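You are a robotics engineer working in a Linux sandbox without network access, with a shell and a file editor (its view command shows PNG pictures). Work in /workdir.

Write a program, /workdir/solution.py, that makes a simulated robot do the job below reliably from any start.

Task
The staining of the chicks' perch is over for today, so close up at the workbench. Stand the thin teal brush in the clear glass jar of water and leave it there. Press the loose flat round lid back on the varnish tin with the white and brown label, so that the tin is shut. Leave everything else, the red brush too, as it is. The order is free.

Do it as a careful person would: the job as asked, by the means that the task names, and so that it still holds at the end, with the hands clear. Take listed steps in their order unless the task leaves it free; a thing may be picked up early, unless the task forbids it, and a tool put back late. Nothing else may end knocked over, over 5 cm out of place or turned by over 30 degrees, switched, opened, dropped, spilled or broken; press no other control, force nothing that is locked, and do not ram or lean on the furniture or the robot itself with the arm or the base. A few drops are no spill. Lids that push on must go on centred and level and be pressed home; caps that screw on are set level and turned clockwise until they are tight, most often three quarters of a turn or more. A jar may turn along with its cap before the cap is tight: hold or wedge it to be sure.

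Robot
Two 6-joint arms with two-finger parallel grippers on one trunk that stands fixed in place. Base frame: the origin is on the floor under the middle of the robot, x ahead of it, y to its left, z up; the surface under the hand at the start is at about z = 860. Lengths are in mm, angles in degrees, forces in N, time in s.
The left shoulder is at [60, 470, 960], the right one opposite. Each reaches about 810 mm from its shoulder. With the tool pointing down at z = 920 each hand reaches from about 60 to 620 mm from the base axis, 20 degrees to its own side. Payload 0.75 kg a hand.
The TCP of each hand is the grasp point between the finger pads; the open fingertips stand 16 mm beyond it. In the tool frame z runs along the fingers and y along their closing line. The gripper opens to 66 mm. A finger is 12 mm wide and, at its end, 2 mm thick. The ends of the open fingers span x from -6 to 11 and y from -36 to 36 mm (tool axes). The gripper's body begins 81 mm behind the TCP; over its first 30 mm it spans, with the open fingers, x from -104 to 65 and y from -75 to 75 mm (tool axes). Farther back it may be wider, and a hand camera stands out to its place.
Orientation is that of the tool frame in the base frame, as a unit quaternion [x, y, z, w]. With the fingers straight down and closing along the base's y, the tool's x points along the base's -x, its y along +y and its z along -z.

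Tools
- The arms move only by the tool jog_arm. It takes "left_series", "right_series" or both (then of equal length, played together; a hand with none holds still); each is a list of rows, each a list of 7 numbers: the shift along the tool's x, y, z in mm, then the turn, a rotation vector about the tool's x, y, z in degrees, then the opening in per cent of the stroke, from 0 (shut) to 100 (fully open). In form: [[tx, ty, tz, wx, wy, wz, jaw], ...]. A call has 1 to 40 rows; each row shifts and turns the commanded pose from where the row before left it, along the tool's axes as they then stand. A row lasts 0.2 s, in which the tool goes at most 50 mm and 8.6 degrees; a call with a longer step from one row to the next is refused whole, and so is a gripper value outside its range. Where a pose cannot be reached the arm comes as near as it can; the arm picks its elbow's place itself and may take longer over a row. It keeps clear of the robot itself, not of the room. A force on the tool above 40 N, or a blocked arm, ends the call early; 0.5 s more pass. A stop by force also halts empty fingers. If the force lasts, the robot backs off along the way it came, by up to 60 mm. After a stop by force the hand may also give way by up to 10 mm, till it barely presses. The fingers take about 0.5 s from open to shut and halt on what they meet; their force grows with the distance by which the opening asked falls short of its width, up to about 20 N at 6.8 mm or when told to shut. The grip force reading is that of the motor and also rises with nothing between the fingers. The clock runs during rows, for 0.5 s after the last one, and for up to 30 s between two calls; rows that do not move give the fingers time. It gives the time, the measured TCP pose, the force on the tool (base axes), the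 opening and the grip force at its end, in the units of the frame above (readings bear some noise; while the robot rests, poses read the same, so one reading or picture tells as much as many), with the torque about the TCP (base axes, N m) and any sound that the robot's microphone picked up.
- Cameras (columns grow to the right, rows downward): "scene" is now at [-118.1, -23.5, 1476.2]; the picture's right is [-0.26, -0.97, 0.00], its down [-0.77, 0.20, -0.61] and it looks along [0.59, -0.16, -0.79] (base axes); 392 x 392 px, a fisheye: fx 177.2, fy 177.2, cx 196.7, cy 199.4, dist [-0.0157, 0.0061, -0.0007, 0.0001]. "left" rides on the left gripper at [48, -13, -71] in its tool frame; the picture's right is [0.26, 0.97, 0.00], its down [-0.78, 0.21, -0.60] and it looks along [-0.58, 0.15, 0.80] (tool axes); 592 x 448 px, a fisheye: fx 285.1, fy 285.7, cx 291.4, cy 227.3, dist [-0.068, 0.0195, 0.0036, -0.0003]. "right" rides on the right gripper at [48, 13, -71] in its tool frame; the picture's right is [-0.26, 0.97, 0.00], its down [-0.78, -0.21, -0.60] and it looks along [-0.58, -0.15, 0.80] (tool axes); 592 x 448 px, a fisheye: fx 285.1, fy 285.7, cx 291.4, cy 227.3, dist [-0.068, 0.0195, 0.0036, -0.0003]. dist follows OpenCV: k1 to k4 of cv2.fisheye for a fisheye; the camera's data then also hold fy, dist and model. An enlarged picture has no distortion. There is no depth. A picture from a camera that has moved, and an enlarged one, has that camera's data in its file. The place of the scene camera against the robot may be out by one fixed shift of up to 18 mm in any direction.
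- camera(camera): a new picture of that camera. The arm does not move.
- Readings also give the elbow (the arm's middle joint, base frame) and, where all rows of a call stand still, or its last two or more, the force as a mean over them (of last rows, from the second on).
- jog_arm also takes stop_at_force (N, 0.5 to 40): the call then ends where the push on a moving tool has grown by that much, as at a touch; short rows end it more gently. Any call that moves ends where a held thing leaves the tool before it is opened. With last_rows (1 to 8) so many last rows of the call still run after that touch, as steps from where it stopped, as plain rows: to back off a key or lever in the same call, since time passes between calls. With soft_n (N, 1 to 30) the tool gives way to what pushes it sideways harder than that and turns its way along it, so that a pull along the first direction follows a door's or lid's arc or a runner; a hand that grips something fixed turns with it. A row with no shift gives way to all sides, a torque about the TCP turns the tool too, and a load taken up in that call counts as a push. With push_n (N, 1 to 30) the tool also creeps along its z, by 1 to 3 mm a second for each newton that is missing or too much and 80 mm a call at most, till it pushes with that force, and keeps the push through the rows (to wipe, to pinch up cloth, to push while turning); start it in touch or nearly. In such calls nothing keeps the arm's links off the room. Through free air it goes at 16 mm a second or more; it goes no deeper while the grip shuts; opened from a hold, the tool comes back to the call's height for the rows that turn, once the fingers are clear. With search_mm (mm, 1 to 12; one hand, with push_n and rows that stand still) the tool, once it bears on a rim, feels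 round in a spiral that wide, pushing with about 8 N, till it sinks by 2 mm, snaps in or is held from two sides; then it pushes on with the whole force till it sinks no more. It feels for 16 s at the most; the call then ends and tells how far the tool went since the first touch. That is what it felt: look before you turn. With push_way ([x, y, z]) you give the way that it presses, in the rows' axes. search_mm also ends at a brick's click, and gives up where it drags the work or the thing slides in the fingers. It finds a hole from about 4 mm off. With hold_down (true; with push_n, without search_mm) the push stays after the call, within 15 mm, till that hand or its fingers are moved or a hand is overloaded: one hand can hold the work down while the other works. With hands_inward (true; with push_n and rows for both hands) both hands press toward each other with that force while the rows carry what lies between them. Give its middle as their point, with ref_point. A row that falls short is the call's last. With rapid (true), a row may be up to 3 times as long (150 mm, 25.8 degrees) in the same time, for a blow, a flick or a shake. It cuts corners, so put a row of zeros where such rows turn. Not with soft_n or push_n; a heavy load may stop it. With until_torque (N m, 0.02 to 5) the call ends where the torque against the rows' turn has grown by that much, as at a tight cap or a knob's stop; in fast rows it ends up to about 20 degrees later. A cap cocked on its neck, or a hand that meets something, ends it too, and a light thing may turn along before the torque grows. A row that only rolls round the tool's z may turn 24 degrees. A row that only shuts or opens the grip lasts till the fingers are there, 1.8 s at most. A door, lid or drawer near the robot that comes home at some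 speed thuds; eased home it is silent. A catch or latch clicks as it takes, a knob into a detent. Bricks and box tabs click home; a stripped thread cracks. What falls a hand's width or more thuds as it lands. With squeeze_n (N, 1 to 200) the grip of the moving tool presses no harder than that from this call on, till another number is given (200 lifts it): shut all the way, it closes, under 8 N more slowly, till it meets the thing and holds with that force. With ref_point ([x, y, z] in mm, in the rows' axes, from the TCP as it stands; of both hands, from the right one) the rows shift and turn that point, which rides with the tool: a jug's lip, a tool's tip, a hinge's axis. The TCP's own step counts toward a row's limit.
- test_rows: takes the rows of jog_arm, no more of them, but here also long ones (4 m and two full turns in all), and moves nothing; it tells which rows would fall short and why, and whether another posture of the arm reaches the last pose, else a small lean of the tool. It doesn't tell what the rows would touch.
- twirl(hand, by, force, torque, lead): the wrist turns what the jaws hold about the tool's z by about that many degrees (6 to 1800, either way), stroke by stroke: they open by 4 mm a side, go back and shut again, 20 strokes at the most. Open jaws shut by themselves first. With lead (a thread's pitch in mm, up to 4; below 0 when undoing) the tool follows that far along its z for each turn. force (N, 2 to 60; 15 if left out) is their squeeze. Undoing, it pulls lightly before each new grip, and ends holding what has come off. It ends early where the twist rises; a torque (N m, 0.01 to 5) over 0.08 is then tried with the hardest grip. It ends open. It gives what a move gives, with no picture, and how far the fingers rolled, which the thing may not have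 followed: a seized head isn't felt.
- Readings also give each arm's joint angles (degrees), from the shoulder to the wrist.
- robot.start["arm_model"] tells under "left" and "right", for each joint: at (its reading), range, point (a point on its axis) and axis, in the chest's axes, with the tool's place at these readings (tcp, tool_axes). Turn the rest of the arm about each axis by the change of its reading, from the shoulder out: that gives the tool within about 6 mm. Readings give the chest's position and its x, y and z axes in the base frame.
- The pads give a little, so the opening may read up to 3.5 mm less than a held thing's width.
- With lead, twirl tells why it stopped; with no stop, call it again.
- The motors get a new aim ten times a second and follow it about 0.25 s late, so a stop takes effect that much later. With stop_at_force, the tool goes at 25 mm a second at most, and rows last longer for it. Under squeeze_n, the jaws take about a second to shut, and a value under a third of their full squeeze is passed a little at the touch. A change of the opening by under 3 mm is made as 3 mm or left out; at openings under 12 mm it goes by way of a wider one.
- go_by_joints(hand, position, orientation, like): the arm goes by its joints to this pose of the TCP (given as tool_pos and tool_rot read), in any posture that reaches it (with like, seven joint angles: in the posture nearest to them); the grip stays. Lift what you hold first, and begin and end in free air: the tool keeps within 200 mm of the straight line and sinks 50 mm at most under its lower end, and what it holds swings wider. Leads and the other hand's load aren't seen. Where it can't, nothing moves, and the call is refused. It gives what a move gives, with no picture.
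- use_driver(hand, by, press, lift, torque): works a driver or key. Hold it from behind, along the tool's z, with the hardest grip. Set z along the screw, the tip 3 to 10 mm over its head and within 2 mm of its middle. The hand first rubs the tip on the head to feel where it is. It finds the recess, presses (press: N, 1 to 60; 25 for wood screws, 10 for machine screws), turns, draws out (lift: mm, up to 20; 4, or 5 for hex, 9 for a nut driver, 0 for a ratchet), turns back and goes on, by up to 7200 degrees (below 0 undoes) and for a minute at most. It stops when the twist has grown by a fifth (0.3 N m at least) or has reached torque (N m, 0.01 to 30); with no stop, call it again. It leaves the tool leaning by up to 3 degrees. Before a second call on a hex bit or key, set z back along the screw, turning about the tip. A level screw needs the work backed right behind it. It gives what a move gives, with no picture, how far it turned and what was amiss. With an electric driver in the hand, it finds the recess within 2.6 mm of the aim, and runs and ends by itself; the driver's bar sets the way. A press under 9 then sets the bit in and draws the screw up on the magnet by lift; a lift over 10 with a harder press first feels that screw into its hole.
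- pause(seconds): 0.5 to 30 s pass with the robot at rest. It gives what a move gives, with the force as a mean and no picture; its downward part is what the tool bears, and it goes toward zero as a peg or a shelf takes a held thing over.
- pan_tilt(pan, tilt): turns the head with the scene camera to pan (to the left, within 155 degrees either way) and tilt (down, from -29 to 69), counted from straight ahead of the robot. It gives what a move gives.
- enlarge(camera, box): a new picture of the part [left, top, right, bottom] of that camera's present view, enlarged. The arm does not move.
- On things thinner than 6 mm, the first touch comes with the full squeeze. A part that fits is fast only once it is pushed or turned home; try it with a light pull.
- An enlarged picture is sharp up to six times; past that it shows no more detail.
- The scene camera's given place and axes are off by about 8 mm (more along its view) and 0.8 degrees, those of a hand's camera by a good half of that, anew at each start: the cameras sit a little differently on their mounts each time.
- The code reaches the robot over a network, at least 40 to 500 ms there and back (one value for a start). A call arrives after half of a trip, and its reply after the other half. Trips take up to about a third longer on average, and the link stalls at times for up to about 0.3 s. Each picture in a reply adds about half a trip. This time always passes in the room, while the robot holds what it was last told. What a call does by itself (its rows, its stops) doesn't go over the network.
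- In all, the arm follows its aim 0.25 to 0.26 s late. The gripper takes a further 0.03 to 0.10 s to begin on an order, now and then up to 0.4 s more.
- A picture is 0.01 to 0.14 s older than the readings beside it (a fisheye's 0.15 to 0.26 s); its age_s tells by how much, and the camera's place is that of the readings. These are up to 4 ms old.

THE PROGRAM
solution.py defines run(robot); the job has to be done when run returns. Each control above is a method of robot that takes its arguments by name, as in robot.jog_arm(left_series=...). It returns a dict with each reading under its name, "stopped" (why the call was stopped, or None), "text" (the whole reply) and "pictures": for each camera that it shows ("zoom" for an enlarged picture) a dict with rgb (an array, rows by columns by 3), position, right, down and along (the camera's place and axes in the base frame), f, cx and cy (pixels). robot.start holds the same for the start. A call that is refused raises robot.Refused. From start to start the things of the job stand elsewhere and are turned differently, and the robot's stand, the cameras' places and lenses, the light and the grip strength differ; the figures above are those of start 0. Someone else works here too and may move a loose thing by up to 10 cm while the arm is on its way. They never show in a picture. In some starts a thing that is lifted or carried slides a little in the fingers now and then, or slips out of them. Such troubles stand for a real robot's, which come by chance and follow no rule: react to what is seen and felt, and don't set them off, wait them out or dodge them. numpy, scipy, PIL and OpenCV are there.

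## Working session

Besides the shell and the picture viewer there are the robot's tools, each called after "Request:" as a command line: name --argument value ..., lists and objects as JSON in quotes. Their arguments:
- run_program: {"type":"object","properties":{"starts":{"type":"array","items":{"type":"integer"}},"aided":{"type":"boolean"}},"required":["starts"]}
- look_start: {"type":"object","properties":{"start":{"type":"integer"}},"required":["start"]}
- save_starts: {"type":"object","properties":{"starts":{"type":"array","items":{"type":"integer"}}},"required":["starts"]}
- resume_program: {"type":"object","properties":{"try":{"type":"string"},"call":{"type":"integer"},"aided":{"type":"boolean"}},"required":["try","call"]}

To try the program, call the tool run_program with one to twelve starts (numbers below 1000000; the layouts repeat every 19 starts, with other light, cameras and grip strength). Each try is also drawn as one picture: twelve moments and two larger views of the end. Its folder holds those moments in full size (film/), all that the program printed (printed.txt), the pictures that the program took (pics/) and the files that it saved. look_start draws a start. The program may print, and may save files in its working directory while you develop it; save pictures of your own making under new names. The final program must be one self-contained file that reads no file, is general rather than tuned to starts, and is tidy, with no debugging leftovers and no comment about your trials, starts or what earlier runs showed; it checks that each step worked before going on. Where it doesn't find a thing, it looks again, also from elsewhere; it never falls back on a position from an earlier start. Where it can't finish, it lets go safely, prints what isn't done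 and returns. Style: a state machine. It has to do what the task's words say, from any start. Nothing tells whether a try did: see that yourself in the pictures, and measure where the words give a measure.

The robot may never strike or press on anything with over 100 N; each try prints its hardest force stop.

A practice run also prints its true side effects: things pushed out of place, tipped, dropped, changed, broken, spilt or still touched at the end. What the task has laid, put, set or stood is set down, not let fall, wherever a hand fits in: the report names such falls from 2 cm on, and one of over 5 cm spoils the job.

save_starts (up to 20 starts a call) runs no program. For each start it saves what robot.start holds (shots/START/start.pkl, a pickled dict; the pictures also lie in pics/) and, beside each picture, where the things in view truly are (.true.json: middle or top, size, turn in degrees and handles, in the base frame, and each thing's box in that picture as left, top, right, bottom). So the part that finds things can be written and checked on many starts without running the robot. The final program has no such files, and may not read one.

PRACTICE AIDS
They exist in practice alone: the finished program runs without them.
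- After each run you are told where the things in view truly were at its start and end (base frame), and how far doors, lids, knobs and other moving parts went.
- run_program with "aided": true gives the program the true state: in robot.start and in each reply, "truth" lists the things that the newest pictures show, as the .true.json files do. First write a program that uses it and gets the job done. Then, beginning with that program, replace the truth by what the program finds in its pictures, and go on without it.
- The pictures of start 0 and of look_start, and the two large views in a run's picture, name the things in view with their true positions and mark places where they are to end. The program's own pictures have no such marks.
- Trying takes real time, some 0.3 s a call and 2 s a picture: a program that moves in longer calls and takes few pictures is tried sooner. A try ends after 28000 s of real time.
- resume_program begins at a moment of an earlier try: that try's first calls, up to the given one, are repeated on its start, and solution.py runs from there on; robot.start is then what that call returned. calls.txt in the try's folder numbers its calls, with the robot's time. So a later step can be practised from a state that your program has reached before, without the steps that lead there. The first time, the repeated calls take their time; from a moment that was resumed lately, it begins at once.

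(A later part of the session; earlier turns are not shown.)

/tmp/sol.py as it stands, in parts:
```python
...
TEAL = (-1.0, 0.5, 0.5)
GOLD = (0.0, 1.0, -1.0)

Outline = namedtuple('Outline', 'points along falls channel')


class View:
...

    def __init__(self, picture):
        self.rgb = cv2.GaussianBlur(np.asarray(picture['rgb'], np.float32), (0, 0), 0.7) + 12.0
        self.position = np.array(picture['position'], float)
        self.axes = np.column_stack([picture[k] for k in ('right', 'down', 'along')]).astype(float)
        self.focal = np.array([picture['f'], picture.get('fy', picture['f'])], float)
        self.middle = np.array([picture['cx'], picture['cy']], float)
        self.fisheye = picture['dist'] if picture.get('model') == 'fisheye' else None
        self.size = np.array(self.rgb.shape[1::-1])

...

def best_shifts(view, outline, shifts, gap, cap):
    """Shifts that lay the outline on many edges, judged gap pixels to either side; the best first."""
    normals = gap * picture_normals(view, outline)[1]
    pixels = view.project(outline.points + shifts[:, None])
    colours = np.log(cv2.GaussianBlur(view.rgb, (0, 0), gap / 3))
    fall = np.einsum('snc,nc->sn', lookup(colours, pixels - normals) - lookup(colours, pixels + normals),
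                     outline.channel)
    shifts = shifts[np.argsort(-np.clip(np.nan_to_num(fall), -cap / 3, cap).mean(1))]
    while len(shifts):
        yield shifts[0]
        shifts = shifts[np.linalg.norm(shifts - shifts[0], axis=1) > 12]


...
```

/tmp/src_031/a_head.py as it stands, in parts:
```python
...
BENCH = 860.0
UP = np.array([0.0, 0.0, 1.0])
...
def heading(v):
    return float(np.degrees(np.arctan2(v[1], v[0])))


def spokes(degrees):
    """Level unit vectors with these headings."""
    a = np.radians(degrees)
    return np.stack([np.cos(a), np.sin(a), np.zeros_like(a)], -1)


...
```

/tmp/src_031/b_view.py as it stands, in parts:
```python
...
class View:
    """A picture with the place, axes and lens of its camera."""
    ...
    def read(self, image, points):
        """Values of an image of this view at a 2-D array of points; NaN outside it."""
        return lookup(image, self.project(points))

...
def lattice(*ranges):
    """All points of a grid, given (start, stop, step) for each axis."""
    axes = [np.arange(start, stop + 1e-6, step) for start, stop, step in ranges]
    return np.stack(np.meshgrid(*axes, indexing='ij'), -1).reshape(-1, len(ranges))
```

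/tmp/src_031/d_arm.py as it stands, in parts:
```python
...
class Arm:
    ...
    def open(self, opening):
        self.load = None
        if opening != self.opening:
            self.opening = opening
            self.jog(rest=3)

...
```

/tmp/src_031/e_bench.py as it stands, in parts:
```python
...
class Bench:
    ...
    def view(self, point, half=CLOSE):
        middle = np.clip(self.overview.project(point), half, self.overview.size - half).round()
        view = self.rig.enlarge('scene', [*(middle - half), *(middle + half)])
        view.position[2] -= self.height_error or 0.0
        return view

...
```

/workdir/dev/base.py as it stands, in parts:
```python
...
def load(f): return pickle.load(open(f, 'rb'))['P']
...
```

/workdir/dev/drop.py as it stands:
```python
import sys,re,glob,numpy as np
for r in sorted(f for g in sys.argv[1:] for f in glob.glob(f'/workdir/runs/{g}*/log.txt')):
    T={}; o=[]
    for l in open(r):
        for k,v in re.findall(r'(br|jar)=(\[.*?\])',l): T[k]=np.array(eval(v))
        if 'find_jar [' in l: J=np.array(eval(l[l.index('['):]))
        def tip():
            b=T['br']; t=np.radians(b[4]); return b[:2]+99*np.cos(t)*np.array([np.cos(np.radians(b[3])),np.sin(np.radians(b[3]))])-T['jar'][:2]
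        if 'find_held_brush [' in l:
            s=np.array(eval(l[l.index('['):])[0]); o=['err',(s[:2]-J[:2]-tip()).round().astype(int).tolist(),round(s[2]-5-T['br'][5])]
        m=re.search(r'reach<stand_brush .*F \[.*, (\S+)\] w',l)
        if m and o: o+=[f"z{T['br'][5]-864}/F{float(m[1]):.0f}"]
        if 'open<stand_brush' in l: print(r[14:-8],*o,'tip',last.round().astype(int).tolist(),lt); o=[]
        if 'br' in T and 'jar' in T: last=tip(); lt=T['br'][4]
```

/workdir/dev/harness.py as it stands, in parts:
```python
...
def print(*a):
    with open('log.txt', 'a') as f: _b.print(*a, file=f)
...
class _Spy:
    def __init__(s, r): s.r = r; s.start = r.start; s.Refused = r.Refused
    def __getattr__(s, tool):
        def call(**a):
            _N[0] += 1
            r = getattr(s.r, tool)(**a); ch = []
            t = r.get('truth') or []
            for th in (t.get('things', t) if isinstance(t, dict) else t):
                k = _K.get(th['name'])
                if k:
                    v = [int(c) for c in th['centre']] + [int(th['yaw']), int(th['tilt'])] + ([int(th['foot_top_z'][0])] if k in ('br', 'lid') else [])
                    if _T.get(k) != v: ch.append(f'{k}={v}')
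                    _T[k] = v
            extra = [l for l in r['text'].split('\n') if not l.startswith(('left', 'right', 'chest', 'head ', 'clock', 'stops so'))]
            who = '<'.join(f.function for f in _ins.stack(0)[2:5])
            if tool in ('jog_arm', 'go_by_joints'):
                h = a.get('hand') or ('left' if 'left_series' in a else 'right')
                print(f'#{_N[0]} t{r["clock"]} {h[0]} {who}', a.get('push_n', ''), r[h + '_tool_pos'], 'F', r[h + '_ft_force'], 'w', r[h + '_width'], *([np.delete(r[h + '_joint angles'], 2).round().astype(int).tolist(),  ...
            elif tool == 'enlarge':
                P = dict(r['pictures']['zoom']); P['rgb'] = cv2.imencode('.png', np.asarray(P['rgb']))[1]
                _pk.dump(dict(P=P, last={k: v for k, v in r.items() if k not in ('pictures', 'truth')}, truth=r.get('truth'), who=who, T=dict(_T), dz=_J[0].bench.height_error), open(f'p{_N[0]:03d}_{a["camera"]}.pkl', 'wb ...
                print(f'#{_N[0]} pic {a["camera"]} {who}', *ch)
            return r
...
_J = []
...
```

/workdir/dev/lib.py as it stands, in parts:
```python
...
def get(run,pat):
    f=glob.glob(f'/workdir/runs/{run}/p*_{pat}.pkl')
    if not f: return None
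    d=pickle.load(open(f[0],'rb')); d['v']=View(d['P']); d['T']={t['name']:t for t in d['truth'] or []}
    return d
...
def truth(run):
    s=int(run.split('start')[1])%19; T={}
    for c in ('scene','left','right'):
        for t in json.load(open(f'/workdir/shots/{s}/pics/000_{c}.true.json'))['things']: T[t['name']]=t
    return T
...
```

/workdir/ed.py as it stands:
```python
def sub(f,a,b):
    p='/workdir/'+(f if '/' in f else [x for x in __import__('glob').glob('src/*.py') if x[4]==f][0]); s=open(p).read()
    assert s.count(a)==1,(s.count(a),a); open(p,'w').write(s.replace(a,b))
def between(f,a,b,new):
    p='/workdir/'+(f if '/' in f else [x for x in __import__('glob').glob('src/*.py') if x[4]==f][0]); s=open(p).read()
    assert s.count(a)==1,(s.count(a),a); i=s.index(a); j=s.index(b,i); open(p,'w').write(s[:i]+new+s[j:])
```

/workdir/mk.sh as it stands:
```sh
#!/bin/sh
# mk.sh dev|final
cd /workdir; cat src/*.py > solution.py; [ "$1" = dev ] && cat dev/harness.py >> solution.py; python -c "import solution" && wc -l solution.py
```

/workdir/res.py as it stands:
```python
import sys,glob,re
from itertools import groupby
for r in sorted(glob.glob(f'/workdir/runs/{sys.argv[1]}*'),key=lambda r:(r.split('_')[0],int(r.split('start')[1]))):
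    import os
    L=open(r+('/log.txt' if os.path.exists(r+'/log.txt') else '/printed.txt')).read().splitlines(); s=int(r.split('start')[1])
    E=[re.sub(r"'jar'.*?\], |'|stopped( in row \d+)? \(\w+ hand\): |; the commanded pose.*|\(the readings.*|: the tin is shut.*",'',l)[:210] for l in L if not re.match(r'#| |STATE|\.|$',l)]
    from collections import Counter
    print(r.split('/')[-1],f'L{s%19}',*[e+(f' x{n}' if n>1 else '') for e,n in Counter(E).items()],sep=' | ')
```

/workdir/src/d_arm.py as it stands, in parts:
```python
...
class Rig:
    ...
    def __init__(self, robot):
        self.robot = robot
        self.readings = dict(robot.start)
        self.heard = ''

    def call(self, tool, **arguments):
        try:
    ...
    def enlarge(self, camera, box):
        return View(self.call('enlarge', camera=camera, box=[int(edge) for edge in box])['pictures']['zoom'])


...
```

View /workdir/v/a.png

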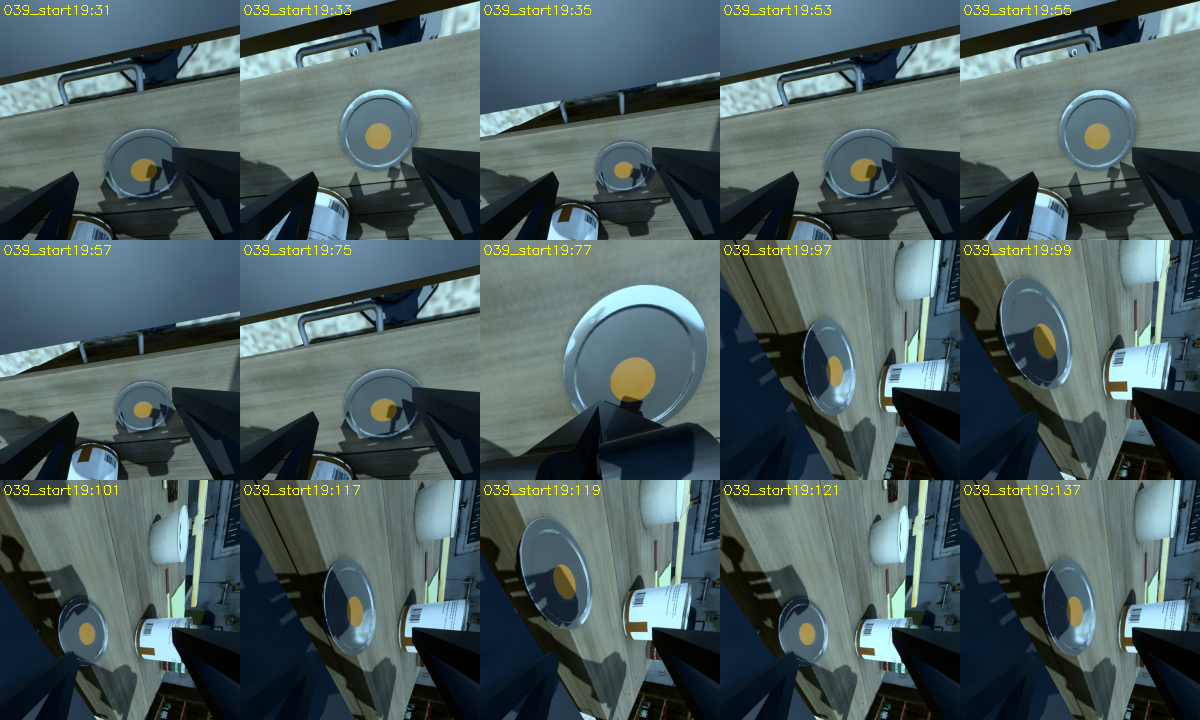

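Request:
save_starts --starts '[19,20,21,22,23,24,25,26,27,28,29,30,31,32,33,34,35,36,37,38]'

```text
shots/19: start.pkl, pics/000_scene.true.json, pics/000_right.true.json, pics/000_left.true.json
shots/20: start.pkl, pics/000_scene.true.json, pics/000_right.true.json, pics/000_left.true.json
shots/21: start.pkl, pics/000_scene.true.json, pics/000_right.true.json, pics/000_left.true.json
shots/22: start.pkl, pics/000_scene.true.json, pics/000_right.true.json, pics/000_left.true.json
shots/23: start.pkl, pics/000_scene.true.json, pics/000_right.true.json, pics/000_left.true.json
shots/24: start.pkl, pics/000_scene.true.json, pics/000_right.true.json, pics/000_left.true.json
shots/25: start.pkl, pics/000_scene.true.json, pics/000_right.true.json, pics/000_left.true.json
shots/26: start.pkl, pics/000_scene.true.json, pics/000_right.true.json, pics/000_left.true.json
shots/27: start.pkl, pics/000_scene.true.json, pics/000_right.true.json, pics/000_left.true.json
shots/28: start.pkl, pics/000_scene.true.json, pics/000_right.true.json, pics/000_left.true.json
shots/29: start.pkl, pics/000_scene.true.json, pics/000_right.true.json, pics/000_left.true.json
shots/30: start.pkl, pics/000_scene.true.json, pics/000_right.true.json, pics/000_left.true.json
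shots/31: start.pkl, pics/000_scene.true.json, pics/000_right.true.json, pics/000_left.true.json
shots/32: start.pkl, pics/000_scene.true.json, pics/000_right.true.json, pics/000_left.true.json
shots/33: start.pkl, pics/000_scene.true.json, pics/000_right.true.json, pics/000_left.true.json
shots/34: start.pkl, pics/000_scene.true.json, pics/000_right.true.json, pics/000_left.true.json
shots/35: start.pkl, pics/000_scene.true.json, pics/000_right.true.json, pics/000_left.true.json
shots/36: start.pkl, pics/000_scene.true.json, pics/000_right.true.json, pics/000_left.true.json
shots/37: start.pkl, pics/000_scene.true.json, pics/000_right.true.json, pics/000_left.true.json
shots/38: start.pkl, pics/000_scene.true.json, pics/000_right.true.json, pics/000_left.true.json
```

```bash
cd /workdir && ls shots | tr '\n' ' '; cat dev/lib.py; ls dev; python - <<'E'
import pickle,cv2,numpy as np
for n,(x,y) in ((33,(378-240,136)),(77,(632-480,378-240)),(99,(1045-960,340-240))):
    im=cv2.imdecode(pickle.load(open(f'runs/039_start19/p{n:03d}_right.pkl','rb'))['P']['rgb'],1); k=len(im)/240
    c=im[int(y*k)-3:int(y*k)+4,int(x*k)-3:int(x*k)+4].mean((0,1))+12; print(n,c.round(),np.log(c[0]/c[2]).round(2),(c[0]/c[1]).round(2))
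E
```

```text
0 1 10 11 12 13 14 15 16 17 18 19 2 20 21 22 23 24 25 26 27 28 29 3 30 31 32 33 34 35 36 37 38 4 5 6 7 8 9 import glob,pickle,sys
src=''.join(open(f).read() for f in sorted(glob.glob('/workdir/src/*.py')))
open('/tmp/sol.py','w').write(src)
sys.path.insert(0,'/tmp')
from sol import *
np.set_printoptions(precision=1,suppress=True,linewidth=220)
def get(run,pat):
    f=glob.glob(f'/workdir/runs/{run}/p*_{pat}.pkl')
    if not f: return None
    d=pickle.load(open(f[0],'rb')); d['v']=View(d['P']); d['T']={t['name']:t for t in d['truth'] or []}
    return d
def pose(d,h): return np.array(d['last'][h+'_tool_pos']),Rotation.from_quat(d['last'][h+'_tool_rot']).as_matrix()
RUNS=['007_start0']+[f'012_start{k}' for k in list(range(1,11))+[15,17]]
import json
def truth(run):
    s=int(run.split('start')[1])%19; T={}
    for c in ('scene','left','right'):
        for t in json.load(open(f'/workdir/shots/{s}/pics/000_{c}.true.json'))['things']: T[t['name']]=t
    return T
def pic(run,n):
    f=glob.glob(f'/workdir/runs/{run}/p{n:03d}_*.pkl')[0]; return loadpic(f)
def loadpic(f):
    d=pickle.load(open(f,'rb')); d['P']['rgb']=cv2.imdecode(d['P']['rgb'],1); d['v']=View(d['P'])
    if 'scene' in f: d['v'].position[2]-=d['dz'] or 0
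    return d
base.py
camerr.pkl
dabs.py
drop.py
e1.py
e2.py
e3.py
e4.py
e5.py
e6.py
e7.py
fing.py
gt.py
harness.py
lib.py
miss.py
plans.py
seat.py
tilt.py
tin_eval.py
x1.py
x2.py
x3.py
x4.py
x5.py
x6.py
33 [181. 161. 101.] 0.59 1.13
77 [177. 155.  89.] 0.68 1.14
99 [102.  91.  45.] 0.81 1.12
```

```bash
cd /workdir && cat > dev/cast.py <<'E'
import sys; sys.path.insert(0,'/workdir/dev')
from lib import *
np.set_printoptions(precision=2)
rows=[];ims=[]
for s in range(39):
    st=pickle.load(open(f'/workdir/shots/{s}/start.pkl','rb')); T=truth(f'start{s}'); r=[]
    for c in ('scene','left','right'):
        v=View(st['pictures'][c]); g=lattice((290,490,5),(-300,400,5),(BENCH,BENCH,1))[None]
        col=np.log(v.read(v.rgb,g)[0]); col=col[np.isfinite(col[:,0])]
        col=col[col.mean(1)>np.median(col.mean(1))-.15]
        r+= [np.median(col[:,0]-col[:,1]),np.median(col[:,2]-col[:,1]),np.exp(np.median(col[:,1]))]
        if c=='scene':
            tin=np.array(T['wood varnish tin']['centre']); p=tin+53*spokes(heading(v.position-tin)+np.linspace(-40,40,20))+10*UP
            w=np.log(v.read(v.rgb,p[None])[0]); d=np.log(v.read(v.rgb,(np.array(T['lid']['centre'])+lattice((-20,20,2),(-20,20,2),(0,0,1)))[None])[0]); d=d[np.argmax(d[:,0]-d[:,2])]
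            ex=[np.median(w[:,0]-w[:,1]),np.median(w[:,2]-w[:,1]),d[0]-d[1],d[2]-d[1]]
    rows.append(r+ex)
R=np.array(rows)
print('mean',R.mean(0)); print('std ',R.std(0)); print('min ',R.min(0)); print('max ',R.max(0)); print(19,R[19])
print('label-wood std',(R[:,9:11]-R[:,:2]).std(0),'mean',(R[:,9:11]-R[:,:2]).mean(0),'dab-wood std',(R[:,11:]-R[:,:2]).std(0))
print('warmth scene',(R[:,0]-R[:,1])); print('right',R[:,6]-R[:,7]); print('left',R[:,3]-R[:,4])
E
python dev/cast.py
```

```text
mean [  0.11  -0.17 145.59   0.11  -0.17 162.52   0.1   -0.16 161.77   0.    -0.01   0.35  -0.64]
std  [ 0.03  0.03 14.15  0.03  0.03 12.55  0.04  0.03 13.44  0.04  0.04  0.03  0.07]
min  [  0.07  -0.26 119.95   0.03  -0.23 144.11  -0.13  -0.22 140.63  -0.07  -0.12   0.3   -0.78]
max  [  0.19  -0.11 175.51   0.2   -0.11 188.11   0.17  -0.03 191.57   0.1    0.06   0.41  -0.43]
19 [  0.08  -0.15 147.75   0.06  -0.14 178.52  -0.13  -0.03 151.9   -0.02  -0.     0.33  -0.63]
label-wood std [0.03 0.03] mean [-0.11  0.16] dab-wood std [0.02 0.06]
warmth scene [0.22 0.45 0.28 0.4  0.26 0.21 0.29 0.35 0.18 0.26 0.28 0.25 0.24 0.31 0.3  0.26 0.28 0.23 0.24 0.23 0.38 0.26 0.3  0.26 0.25 0.29 0.34 0.25 0.18 0.3  0.24 0.32 0.35 0.27 0.26 0.3  0.36 0.3  0.26]
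right [ 0.27  0.29  0.33  0.34  0.23  0.25  0.31  0.32  0.17  0.21  0.29  0.23  0.27  0.32  0.28  0.15  0.31  0.23  0.27 -0.1   0.3   0.28  0.26  0.27  0.27  0.21  0.25  0.25  0.21  0.3   0.3   0.27  0.33  0.32  0.31  0.29
  0.33  0.34  0.23]
left [0.26 0.28 0.35 0.31 0.25 0.22 0.24 0.34 0.21 0.26 0.31 0.23 0.24 0.3  0.3  0.2  0.26 0.24 0.27 0.21 0.3  0.19 0.32 0.35 0.28 0.28 0.29 0.3  0.24 0.31 0.44 0.31 0.32 0.14 0.31 0.27 0.38 0.32 0.23]
```

```bash
cd /workdir && python - <<'E'
from ed import *
sub('b',"GOLD = (0.0, 1.0, -1.0)\n","GOLD = (0.0, 1.0, -1.0)\nWOOD = np.array([1.13, 1.0, 0.83])          # the bench's colour for a camera without a cast\nBLACK = 12.0                                # added to every colour, so that grain in the dark has no hue\n")
sub('b',"""    def __init__(self, picture):
        self.rgb = cv2.GaussianBlur(np.asarray(picture['rgb'], np.float32), (0, 0), 0.7) + 12.0
""","""    def __init__(self, picture, gains=1.0):
        self.rgb = cv2.GaussianBlur(np.multiply(picture['rgb'], gains, dtype=np.float32), (0, 0), 0.7) + BLACK
""")
sub('b',"""

def best_shifts(""","""

def colour_gains(view):
    \"\"\"Factors on red, green and blue that undo a camera's colour cast, from the lit wood of the bench.\"\"\"
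    wood = view.read(view.rgb, lattice((290, 490, 5), (-300, 400, 5), (BENCH, BENCH, 1))[None])[0] - BLACK
    wood = wood[wood[:, 1] > 0.85 * np.nanmedian(wood[:, 1])]
    return WOOD / np.median(wood / wood[:, 1:2], axis=0) if len(wood) > 200 else np.ones(3)


def best_shifts(""")
sub('d',"        self.heard = ''\n","        self.heard = ''\n        self.gains = {camera: colour_gains(View(picture)) for camera, picture in robot.start['pictures'].items()}\n")
sub('d',"""        return View(self.call('enlarge', camera=camera, box=[int(edge) for edge in box])['pictures']['zoom'])
""","""        reply = self.call('enlarge', camera=camera, box=[int(edge) for edge in box])
        return View(reply['pictures']['zoom'], self.gains.get(camera, 1.0))
""")
s=open('dev/lib.py').read()
s=s.replace("d['P']['rgb']=cv2.imdecode(d['P']['rgb'],1); d['v']=View(d['P'])","d['P']['rgb']=cv2.imdecode(d['P']['rgb'],1); d['v']=View(d['P'],d.get('gains',1.0))"); open('dev/lib.py','w').write(s)
s=open('dev/harness.py').read()
s=s.replace("dz=_J[0].bench.height_error)","dz=_J[0].bench.height_error, gains=_J[0].rig.gains.get(a['camera'], 1.0))"); open('dev/harness.py','w').write(s)
E
./mk.sh dev
```

```text
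1390 solution.py
```

Request:
save_starts --starts '[39,40,41,42,43,44,45,46,47,48,49,50,51,52,53,54,55,56,57,58]'

```text
shots/39: start.pkl, pics/000_scene.true.json, pics/000_right.true.json, pics/000_left.true.json
shots/40: start.pkl, pics/000_scene.true.json, pics/000_right.true.json, pics/000_left.true.json
shots/41: start.pkl, pics/000_scene.true.json, pics/000_right.true.json, pics/000_left.true.json
shots/42: start.pkl, pics/000_scene.true.json, pics/000_right.true.json, pics/000_left.true.json
shots/43: start.pkl, pics/000_scene.true.json, pics/000_right.true.json, pics/000_left.true.json
shots/44: start.pkl, pics/000_scene.true.json, pics/000_right.true.json, pics/000_left.true.json
shots/45: start.pkl, pics/000_scene.true.json, pics/000_right.true.json, pics/000_left.true.json
shots/46: start.pkl, pics/000_scene.true.json, pics/000_right.true.json, pics/000_left.true.json
shots/47: start.pkl, pics/000_scene.true.json, pics/000_right.true.json, pics/000_left.true.json
shots/48: start.pkl, pics/000_scene.true.json, pics/000_right.true.json, pics/000_left.true.json
shots/49: start.pkl, pics/000_scene.true.json, pics/000_right.true.json, pics/000_left.true.json
shots/50: start.pkl, pics/000_scene.true.json, pics/000_right.true.json, pics/000_left.true.json
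shots/51: start.pkl, pics/000_scene.true.json, pics/000_right.true.json, pics/000_left.true.json
shots/52: start.pkl, pics/000_scene.true.json, pics/000_right.true.json, pics/000_left.true.json
shots/53: start.pkl, pics/000_scene.true.json, pics/000_right.true.json, pics/000_left.true.json
shots/54: start.pkl, pics/000_scene.true.json, pics/000_right.true.json, pics/000_left.true.json
shots/55: start.pkl, pics/000_scene.true.json, pics/000_right.true.json, pics/000_left.true.json
shots/56: start.pkl, pics/000_scene.true.json, pics/000_right.true.json, pics/000_left.true.json
shots/57: start.pkl, pics/000_scene.true.json, pics/000_right.true.json, pics/000_left.true.json
shots/58: start.pkl, pics/000_scene.true.json, pics/000_right.true.json, pics/000_left.true.json
```

Request:
save_starts --starts '[59,60,61,62,63,64,65,66,67,68,69,70,71,72,73,74,75,76,77,78]'

```text
shots/59: start.pkl, pics/000_scene.true.json, pics/000_right.true.json, pics/000_left.true.json
shots/60: start.pkl, pics/000_scene.true.json, pics/000_right.true.json, pics/000_left.true.json
shots/61: start.pkl, pics/000_scene.true.json, pics/000_right.true.json, pics/000_left.true.json
shots/62: start.pkl, pics/000_scene.true.json, pics/000_right.true.json, pics/000_left.true.json
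shots/63: start.pkl, pics/000_scene.true.json, pics/000_right.true.json, pics/000_left.true.json
shots/64: start.pkl, pics/000_scene.true.json, pics/000_right.true.json, pics/000_left.true.json
shots/65: start.pkl, pics/000_scene.true.json, pics/000_right.true.json, pics/000_left.true.json
shots/66: start.pkl, pics/000_scene.true.json, pics/000_right.true.json, pics/000_left.true.json
shots/67: start.pkl, pics/000_scene.true.json, pics/000_right.true.json, pics/000_left.true.json
shots/68: start.pkl, pics/000_scene.true.json, pics/000_right.true.json, pics/000_left.true.json
shots/69: start.pkl, pics/000_scene.true.json, pics/000_right.true.json, pics/000_left.true.json
shots/70: start.pkl, pics/000_scene.true.json, pics/000_right.true.json, pics/000_left.true.json
shots/71: start.pkl, pics/000_scene.true.json, pics/000_right.true.json, pics/000_left.true.json
shots/72: start.pkl, pics/000_scene.true.json, pics/000_right.true.json, pics/000_left.true.json
shots/73: start.pkl, pics/000_scene.true.json, pics/000_right.true.json, pics/000_left.true.json
shots/74: start.pkl, pics/000_scene.true.json, pics/000_right.true.json, pics/000_left.true.json
shots/75: start.pkl, pics/000_scene.true.json, pics/000_right.true.json, pics/000_left.true.json
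shots/76: start.pkl, pics/000_scene.true.json, pics/000_right.true.json, pics/000_left.true.json
shots/77: start.pkl, pics/000_scene.true.json, pics/000_right.true.json, pics/000_left.true.json
shots/78: start.pkl, pics/000_scene.true.json, pics/000_right.true.json, pics/000_left.true.json
```

```bash
cd /workdir && cat > dev/cast.py <<'E'
import sys,os; sys.path.insert(0,'/workdir/dev')
from lib import *
np.set_printoptions(precision=2)
rows=[];names=[]
for s in sorted(map(int,os.listdir('/workdir/shots'))):
    st=pickle.load(open(f'/workdir/shots/{s}/start.pkl','rb'))
    for c in ('scene','left','right'):
        P=st['pictures'][c]; v=View(P); g=np.log(colour_gains(v)); pts=lattice((290,490,5),(-300,400,5),(BENCH,BENCH,1))[None]
        G=np.asarray(P['rgb'],np.float32)[...,1]; b=v.read(G,pts)
        noise=np.nanmedian(np.abs(v.read(np.abs(G-cv2.GaussianBlur(G,(0,0),1)),pts)))
        g1=np.abs(cv2.Sobel(G,-1,1,0)); g2=np.abs(cv2.Sobel(cv2.GaussianBlur(G,(0,0),2),-1,1,0))
        rows.append([g[0],g[2],np.nanpercentile(b,70),np.nanpercentile(b,10),noise,np.percentile(g1,99.5)/np.percentile(g2,99.5)]); names.append(f'{s}{c[0]}')
R=np.array(rows)
for k,n in enumerate('gainR gainB bright dark noise sharp'.split()):
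    o=np.argsort(R[:,k]); print(n,np.median(R[:,k]).round(2),'low',*[f'{names[i]}:{R[i,k]:.2f}' for i in o[:5]],'high',*[f'{names[i]}:{R[i,k]:.2f}' for i in o[-5:]])
E
python dev/cast.py
```

```text
gainR 0.0 low 42s:-0.14 30l:-0.09 1s:-0.09 59s:-0.07 26s:-0.07 high 52r:0.08 51l:0.09 33l:0.09 73l:0.10 19r:0.26
gainB -0.0 low 19r:-0.15 73l:-0.09 51l:-0.09 73s:-0.07 8r:-0.07 high 30l:0.07 67l:0.08 3s:0.08 42s:0.11 1s:0.11
bright 147.94 low 42s:110.33 26s:111.51 34s:114.33 6s:114.34 1s:114.79 high 17r:183.17 73l:184.46 64l:188.28 64r:200.92 43l:210.82
dark 49.51 low 1r:0.19 56r:0.24 18r:0.24 8r:0.30 77r:0.31 high 17s:122.62 0s:124.18 70s:125.84 44s:130.41 64s:150.09
noise 1.68 low 11l:0.85 0l:0.87 77r:0.87 72r:0.87 9r:0.88 high 70s:3.20 14s:3.26 28s:3.27 16s:3.45 37s:3.55
sharp 2.15 low 56r:1.54 70r:1.58 33l:1.64 12l:1.67 49r:1.68 high 53s:2.68 23s:2.71 44s:2.73 5s:2.77 0s:2.80
```

Request:
run_program --starts '[19,42,43,64,56,37,73,70,26,51]' --aided true

```text
start 19: the program ran to its end; ended at 185 s after 173 calls; force stops 0; side effects: none; picture: runs/043_start19/film.png
truly, at the start (base frame, mm): teal brush middle [302.0, 244.0, 865.0], turned -90.0 degrees; water jar middle [415.0, 93.0, 915.0], turned 65.0 degrees; wood varnish tin middle [408.0, -257.0, 918.0], turned 91.0 degrees; lid middle [290.0, -140.0, 862.0], turned -90.0 degrees; stain cup middle [560.0, -70.0, 896.0], turned -90.0 degrees
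truly, at the end (base frame, mm): teal brush middle [415.0, 68.0, 959.0], turned 72.0 degrees; water jar middle [415.0, 93.0, 915.0], turned 65.0 degrees; wood varnish tin middle [409.0, -257.0, 918.0], turned 91.0 degrees; lid middle [409.0, -257.0, 979.0], turned -81.0 degrees; open stain tin middle [550.0, -440.0, 918.0], turned -90.0 degrees; short perch rail middle [535.0, 360.0, 879.0], turned -89.0 degrees
truly, parts that move: right bench drawer slides from 0 (shut) to 330 (open) mm: 0 at the start, 0 to 0 on the way, 0 at the end; middle bench drawer slides from 0 (shut) to 330 (open) mm: 0 at the start, 0 to 0 on the way, 0 at the end

start 42: the program ran to its end; ended at 216 s after 169 calls; force stops 0; side effects: none; picture: runs/043_start42/film.png
truly, at the start (base frame, mm): teal brush middle [339.0, 216.0, 865.0], turned -169.0 degrees; water jar middle [408.0, 15.0, 915.0], turned 55.0 degrees; wood varnish tin middle [431.0, -200.0, 918.0], turned 11.0 degrees; lid middle [290.0, -140.0, 862.0], turned -90.0 degrees; stain cup middle [560.0, -70.0, 896.0], turned -90.0 degrees; open stain tin middle [550.0, -440.0, 918.0], turned -90.0 degrees; right bench drawer middle [416.0, -190.0, 730.0], slid to 0.0 (shut 0.0, open 330.0)
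truly, at the end (base frame, mm): teal brush middle [402.0, -10.0, 961.0], turned 80.0 degrees; water jar middle [408.0, 15.0, 915.0], turned 55.0 degrees; wood varnish tin middle [432.0, -200.0, 918.0], turned 12.0 degrees; lid middle [432.0, -200.0, 979.0], turned -71.0 degrees; open stain tin middle [550.0, -440.0, 918.0], turned -90.0 degrees; short perch rail middle [535.0, 360.0, 879.0], turned -89.0 degrees
truly, parts that move: right bench drawer slides from 0 (shut) to 330 (open) mm: 0 at the start, 0 to 0 on the way, 0 at the end; middle bench drawer slides from 0 (shut) to 330 (open) mm: 0 at the start, 0 to 0 on the way, 0 at the end

start 43: the program ran to its end; ended at 225 s after 217 calls; force stops 0; side effects: none; picture: runs/043_start43/film.png
truly, at the start (base frame, mm): teal brush middle [265.0, 128.0, 865.0], turned -112.0 degrees; water jar middle [410.0, 153.0, 915.0], turned 66.0 degrees; wood varnish tin middle [492.0, -177.0, 918.0], turned -78.0 degrees; lid middle [290.0, -90.0, 862.0], turned -90.0 degrees; stain cup middle [560.0, -20.0, 896.0], turned -90.0 degrees; open stain tin middle [550.0, -390.0, 918.0], turned -90.0 degrees; right bench drawer middle [416.0, -140.0, 730.0], slid to 0.0 (shut 0.0, open 330.0)
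truly, at the end (base frame, mm): teal brush middle [425.0, 142.0, 952.0], turned 129.0 degrees; water jar middle [410.0, 153.0, 915.0], turned 66.0 degrees; wood varnish tin middle [492.0, -177.0, 918.0], turned -78.0 degrees; open stain tin middle [550.0, -390.0, 918.0], turned -90.0 degrees; short perch rail middle [535.0, 410.0, 879.0], turned -89.0 degrees; lid middle [492.0, -177.0, 979.0], turned -69.0 degrees
truly, parts that move: right bench drawer slides from 0 (shut) to 330 (open) mm: 0 at the start, 0 to 0 on the way, 0 at the end; middle bench drawer slides from 0 (shut) to 330 (open) mm: 0 at the start, 0 to 0 on the way, 0 at the end

start 64: the program ran to its end; ended at 199 s after 176 calls; force stops 0; side effects: none; picture: runs/043_start64/film.png
truly, at the start (base frame, mm): teal brush middle [286.0, 151.0, 865.0], turned -88.0 degrees; water jar middle [459.0, 30.0, 915.0], turned -149.0 degrees; wood varnish tin middle [478.0, -246.0, 918.0], turned -49.0 degrees; lid middle [340.0, -140.0, 862.0], turned -90.0 degrees; short perch rail middle [585.0, 360.0, 879.0], turned -89.0 degrees; stain cup middle [610.0, -70.0, 896.0], turned -90.0 degrees
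truly, at the end (base frame, mm): teal brush middle [464.0, 12.0, 952.0], turned 83.0 degrees; water jar middle [459.0, 30.0, 915.0], turned -149.0 degrees; wood varnish tin middle [479.0, -246.0, 918.0], turned -49.0 degrees; lid middle [479.0, -246.0, 979.0], turned -71.0 degrees; open stain tin middle [600.0, -440.0, 918.0], turned -90.0 degrees; short perch rail middle [585.0, 360.0, 879.0], turned -89.0 degrees
truly, parts that move: right bench drawer slides from 0 (shut) to 330 (open) mm: 0 at the start, 0 to 0 on the way, 0 at the end; middle bench drawer slides from 0 (shut) to 330 (open) mm: 0 at the start, 0 to 0 on the way, 0 at the end

start 56: the program ran to its end; ended at 189 s after 176 calls; force stops 0; side effects: none; picture: runs/043_start56/film.png
truly, at the start (base frame, mm): teal brush middle [301.0, 323.0, 865.0], turned 100.0 degrees; water jar middle [421.0, 156.0, 915.0], turned -71.0 degrees; wood varnish tin middle [424.0, -101.0, 918.0], turned 158.0 degrees; open stain tin middle [550.0, -390.0, 918.0], turned -90.0 degrees; lid middle [290.0, -90.0, 862.0], turned -90.0 degrees; stain cup middle [560.0, -20.0, 896.0], turned -90.0 degrees; short perch rail middle [535.0, 410.0, 879.0], turned -89.0 degrees
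truly, at the end (base frame, mm): teal brush middle [421.0, 139.0, 951.0], turned 85.0 degrees; water jar middle [421.0, 156.0, 915.0], turned -71.0 degrees; wood varnish tin middle [425.0, -100.0, 918.0], turned 158.0 degrees; open stain tin middle [550.0, -390.0, 918.0], turned -90.0 degrees; short perch rail middle [535.0, 410.0, 879.0], turned -89.0 degrees; lid middle [425.0, -100.0, 979.0], turned -59.0 degrees
truly, parts that move: right bench drawer slides from 0 (shut) to 330 (open) mm: 0 at the start, 0 to 0 on the way, 0 at the end; middle bench drawer slides from 0 (shut) to 330 (open) mm: 0 at the start, 0 to 0 on the way, 0 at the end

start 37: the program ran to its end; ended at 202 s after 198 calls; force stops 0; side effects: none; picture: runs/043_start37/film.png
truly, at the start (base frame, mm): teal brush middle [301.0, 323.0, 865.0], turned 100.0 degrees; water jar middle [421.0, 156.0, 915.0], turned -71.0 degrees; wood varnish tin middle [424.0, -101.0, 918.0], turned 158.0 degrees; lid middle [290.0, -90.0, 862.0], turned -90.0 degrees; stain cup middle [560.0, -20.0, 896.0], turned -90.0 degrees
truly, at the end (base frame, mm): teal brush middle [419.0, 139.0, 951.0], turned 83.0 degrees; water jar middle [421.0, 156.0, 915.0], turned -71.0 degrees; wood varnish tin middle [425.0, -100.0, 918.0], turned 158.0 degrees; open stain tin middle [550.0, -390.0, 918.0], turned -90.0 degrees; short perch rail middle [535.0, 410.0, 879.0], turned -89.0 degrees; lid middle [425.0, -100.0, 979.0], turned -59.0 degrees
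truly, parts that move: right bench drawer slides from 0 (shut) to 330 (open) mm: 0 at the start, 0 to 0 on the way, 0 at the end; middle bench drawer slides from 0 (shut) to 330 (open) mm: 0 at the start, 0 to 0 on the way, 0 at the end

start 73: the program ran to its end; ended at 210 s after 198 calls; force stops 0; side effects: none; picture: runs/043_start73/film.png
truly, at the start (base frame, mm): teal brush middle [367.0, 284.0, 865.0], turned 99.0 degrees; water jar middle [413.0, -6.0, 915.0], turned 172.0 degrees; wood varnish tin middle [496.0, -229.0, 918.0], turned 18.0 degrees; lid middle [290.0, -140.0, 862.0], turned -90.0 degrees; short perch rail middle [535.0, 360.0, 879.0], turned -89.0 degrees; stain cup middle [560.0, -70.0, 896.0], turned -90.0 degrees
truly, at the end (base frame, mm): teal brush middle [406.0, -30.0, 960.0], turned 77.0 degrees; water jar middle [413.0, -6.0, 915.0], turned 172.0 degrees; wood varnish tin middle [497.0, -229.0, 918.0], turned 18.0 degrees; open stain tin middle [550.0, -440.0, 918.0], turned -90.0 degrees; lid middle [497.0, -229.0, 979.0], turned -72.0 degrees; short perch rail middle [535.0, 360.0, 879.0], turned -89.0 degrees
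truly, parts that move: right bench drawer slides from 0 (shut) to 330 (open) mm: 0 at the start, 0 to 0 on the way, 0 at the end; middle bench drawer slides from 0 (shut) to 330 (open) mm: 0 at the start, 0 to 0 on the way, 0 at the end

start 70: the program ran to its end; ended at 247 s after 180 calls; force stops 0; side effects: none; picture: runs/043_start70/film.png
truly, at the start (base frame, mm): teal brush middle [318.0, 193.0, 865.0], turned 80.0 degrees; water jar middle [416.0, 9.0, 915.0], turned -157.0 degrees; wood varnish tin middle [418.0, -229.0, 918.0], turned 55.0 degrees; lid middle [290.0, -190.0, 862.0], turned -90.0 degrees; short perch rail middle [535.0, 310.0, 879.0], turned -89.0 degrees; stain cup middle [560.0, -120.0, 896.0], turned -90.0 degrees; open stain tin middle [550.0, -490.0, 918.0], turned -90.0 degrees; right bench drawer middle [416.0, -240.0, 730.0], slid to 0.0 (shut 0.0, open 330.0)
truly, at the end (base frame, mm): teal brush middle [409.0, -15.0, 959.0], turned 89.0 degrees; water jar middle [416.0, 9.0, 915.0], turned -157.0 degrees; wood varnish tin middle [418.0, -229.0, 918.0], turned 55.0 degrees; lid middle [418.0, -229.0, 979.0], turned -70.0 degrees; open stain tin middle [550.0, -490.0, 918.0], turned -90.0 degrees; short perch rail middle [535.0, 310.0, 879.0], turned -89.0 degrees
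truly, parts that move: right bench drawer slides from 0 (shut) to 330 (open) mm: 0 at the start, 0 to 0 on the way, 0 at the end; middle bench drawer slides from 0 (shut) to 330 (open) mm: 0 at the start, 0 to 0 on the way, 0 at the end

start 26: the program ran to its end; ended at 273 s after 228 calls; force stops 0; side effects: none; picture: runs/043_start26/film.png
truly, at the start (base frame, mm): teal brush middle [286.0, 151.0, 865.0], turned -88.0 degrees; water jar middle [459.0, 30.0, 915.0], turned -149.0 degrees; wood varnish tin middle [478.0, -246.0, 918.0], turned -49.0 degrees; lid middle [340.0, -140.0, 862.0], turned -90.0 degrees; short perch rail middle [585.0, 360.0, 879.0], turned -89.0 degrees; stain cup middle [610.0, -70.0, 896.0], turned -90.0 degrees
truly, at the end (base frame, mm): teal brush middle [451.0, 13.0, 954.0], turned 64.0 degrees; water jar middle [459.0, 30.0, 915.0], turned -149.0 degrees; wood varnish tin middle [479.0, -246.0, 918.0], turned -49.0 degrees; lid middle [479.0, -246.0, 979.0], turned -73.0 degrees; open stain tin middle [600.0, -440.0, 918.0], turned -90.0 degrees; short perch rail middle [585.0, 360.0, 879.0], turned -89.0 degrees
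truly, parts that move: right bench drawer slides from 0 (shut) to 330 (open) mm: 0 at the start, 0 to 0 on the way, 0 at the end; middle bench drawer slides from 0 (shut) to 330 (open) mm: 0 at the start, 0 to 0 on the way, 0 at the end; left bench drawer slides from 0 (shut) to 330 (open) mm: 0 at the start, 0 to 0 on the way, 0 at the end

start 51: the program ran to its end; ended at 267 s after 193 calls; force stops 0; side effects: none; picture: runs/043_start51/film.png
truly, at the start (base frame, mm): teal brush middle [318.0, 194.0, 865.0], turned 80.0 degrees; water jar middle [416.0, 9.0, 915.0], turned -157.0 degrees; wood varnish tin middle [418.0, -229.0, 918.0], turned 55.0 degrees; lid middle [290.0, -190.0, 862.0], turned -90.0 degrees; stain cup middle [560.0, -120.0, 896.0], turned -90.0 degrees; short perch rail middle [535.0, 310.0, 879.0], turned -89.0 degrees; open stain tin middle [550.0, -490.0, 918.0], turned -90.0 degrees; right bench drawer middle [416.0, -240.0, 730.0], slid to 0.0 (shut 0.0, open 330.0)
truly, at the end (base frame, mm): teal brush middle [402.0, -12.0, 960.0], turned 64.0 degrees; water jar middle [416.0, 9.0, 915.0], turned -157.0 degrees; wood varnish tin middle [418.0, -229.0, 918.0], turned 55.0 degrees; lid middle [418.0, -229.0, 979.0], turned -71.0 degrees; open stain tin middle [550.0, -490.0, 918.0], turned -90.0 degrees; short perch rail middle [535.0, 310.0, 879.0], turned -89.0 degrees
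truly, parts that move: right bench drawer slides from 0 (shut) to 330 (open) mm: 0 at the start, 0 to 0 on the way, 0 at the end; middle bench drawer slides from 0 (shut) to 330 (open) mm: 0 at the start, 0 to 0 on the way, 0 at the end
```

```bash
cd /workdir; python res.py 040
```

```text
(no output)
```

```bash
cd /workdir && rm -rf /tmp/src_043; cp -r src /tmp/src_043; ls runs | cut -d_ -f1 | uniq -c | tail -5; python res.py 043; python dev/drop.py 043 | cut -c1-200; df -h /workdir | tail -1
```

```text
      1 036
      1 037
      1 038
      8 039
     10 043
043_start19 | L0 | Done | END {survey: 3, centre_lid: 2} {br: [415, 68, 959, 72, 70, 864], tin: [409, -257, 918, 91, 0], lid: [409, -257, 979, -81, 0, 978]}
043_start26 | L7 | take_brush: the brush has been moved | stand_brush: go_by_joints was stopped: the held thing left the tool | Done | END {survey: 5, centre_lid: 2, take_brush: 3, recover: 2, stand_brush: 2} {br: [451, 13, 954, 64, 72, 864], tin: [479, -246, 918, -49, 0], lid: [479, -246, 979, -73, 0, 978]}
043_start37 | L18 | Done | END {survey: 3, centre_lid: 3} {br: [419, 139, 951, 83, 59, 864], tin: [425, -100, 918, 158, 0], lid: [425, -100, 979, -59, 0, 978]}
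043_start42 | L4 | Done | END {survey: 3, centre_lid: 2} {br: [402, -10, 961, 80, 72, 864], tin: [432, -200, 918, 12, 0], lid: [432, -200, 979, -71, 0, 978]}
043_start43 | L5 | Done | END {survey: 3, centre_lid: 3} {br: [425, 142, 952, 129, 59, 864], tin: [492, -177, 918, -78, 0], lid: [492, -177, 979, -69, 0, 978]}
043_start51 | L13 | take_brush: the brush has been moved | Done | END {survey: 4, centre_lid: 2, take_brush: 2} {br: [402, -12, 960, 64, 72, 864], tin: [418, -229, 918, 55, 0], lid: [418, -229, 979, -71, 0, 978]}
043_start56 | L18 | Done | END {survey: 3, centre_lid: 2} {br: [421, 139, 951, 85, 59, 864], tin: [425, -100, 918, 158, 0], lid: [425, -100, 979, -59, 0, 978]}
043_start64 | L7 | Done | END {survey: 3, centre_lid: 2} {br: [464, 12, 952, 83, 60, 864], tin: [479, -246, 918, -49, 0], lid: [479, -246, 979, -71, 0, 978]}
043_start70 | L13 | Done | END {survey: 3, centre_lid: 2} {br: [409, -15, 959, 89, 70, 864], tin: [418, -229, 918, 55, 0], lid: [418, -229, 979, -70, 0, 978]}
043_start73 | L16 | Done | END {survey: 3, slide_lid_out: 2, lay_lid: 2, centre_lid: 2} {br: [406, -30, 960, 77, 70, 864], tin: [497, -229, 918, 18, 0], lid: [497, -229, 979, -72, 0, 978]}
043_start19 err [-8, 1] -1 z14/F6 z1/F6 tip [9, 5] 84
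043_start26 err [-8, -1] 1 z18/F5 z1/F4 tip [11, 7] 87
043_start37 err [-1, 0] -3 z19/F6 z1/F5 tip [2, 5] 82
043_start42 err [7, 0] -7 z10/F4 tip [-2, 2] 85
043_start43 err [-7, -2] 4 z3/F6 z1/F14 tip [9, 14] 85
043_start51 err [4, -1] -7 z26/F4 z1/F4 tip [-1, 5] 82
043_start56 err [-3, -1] -2 z18/F6 z0/F6 tip [3, 7] 83
043_start64 err [-10, 1] 0 z20/F5 z1/F7 tip [10, 2] 85
043_start70 err [7, -1] -8 z25/F5 z1/F4 tip [-7, 8] 87
043_start73 err [5, 0] -5 z19/F5 z1/F4 tip [1, 7] 81
/dev/vda        252G  5.5G   76G   7% /
```

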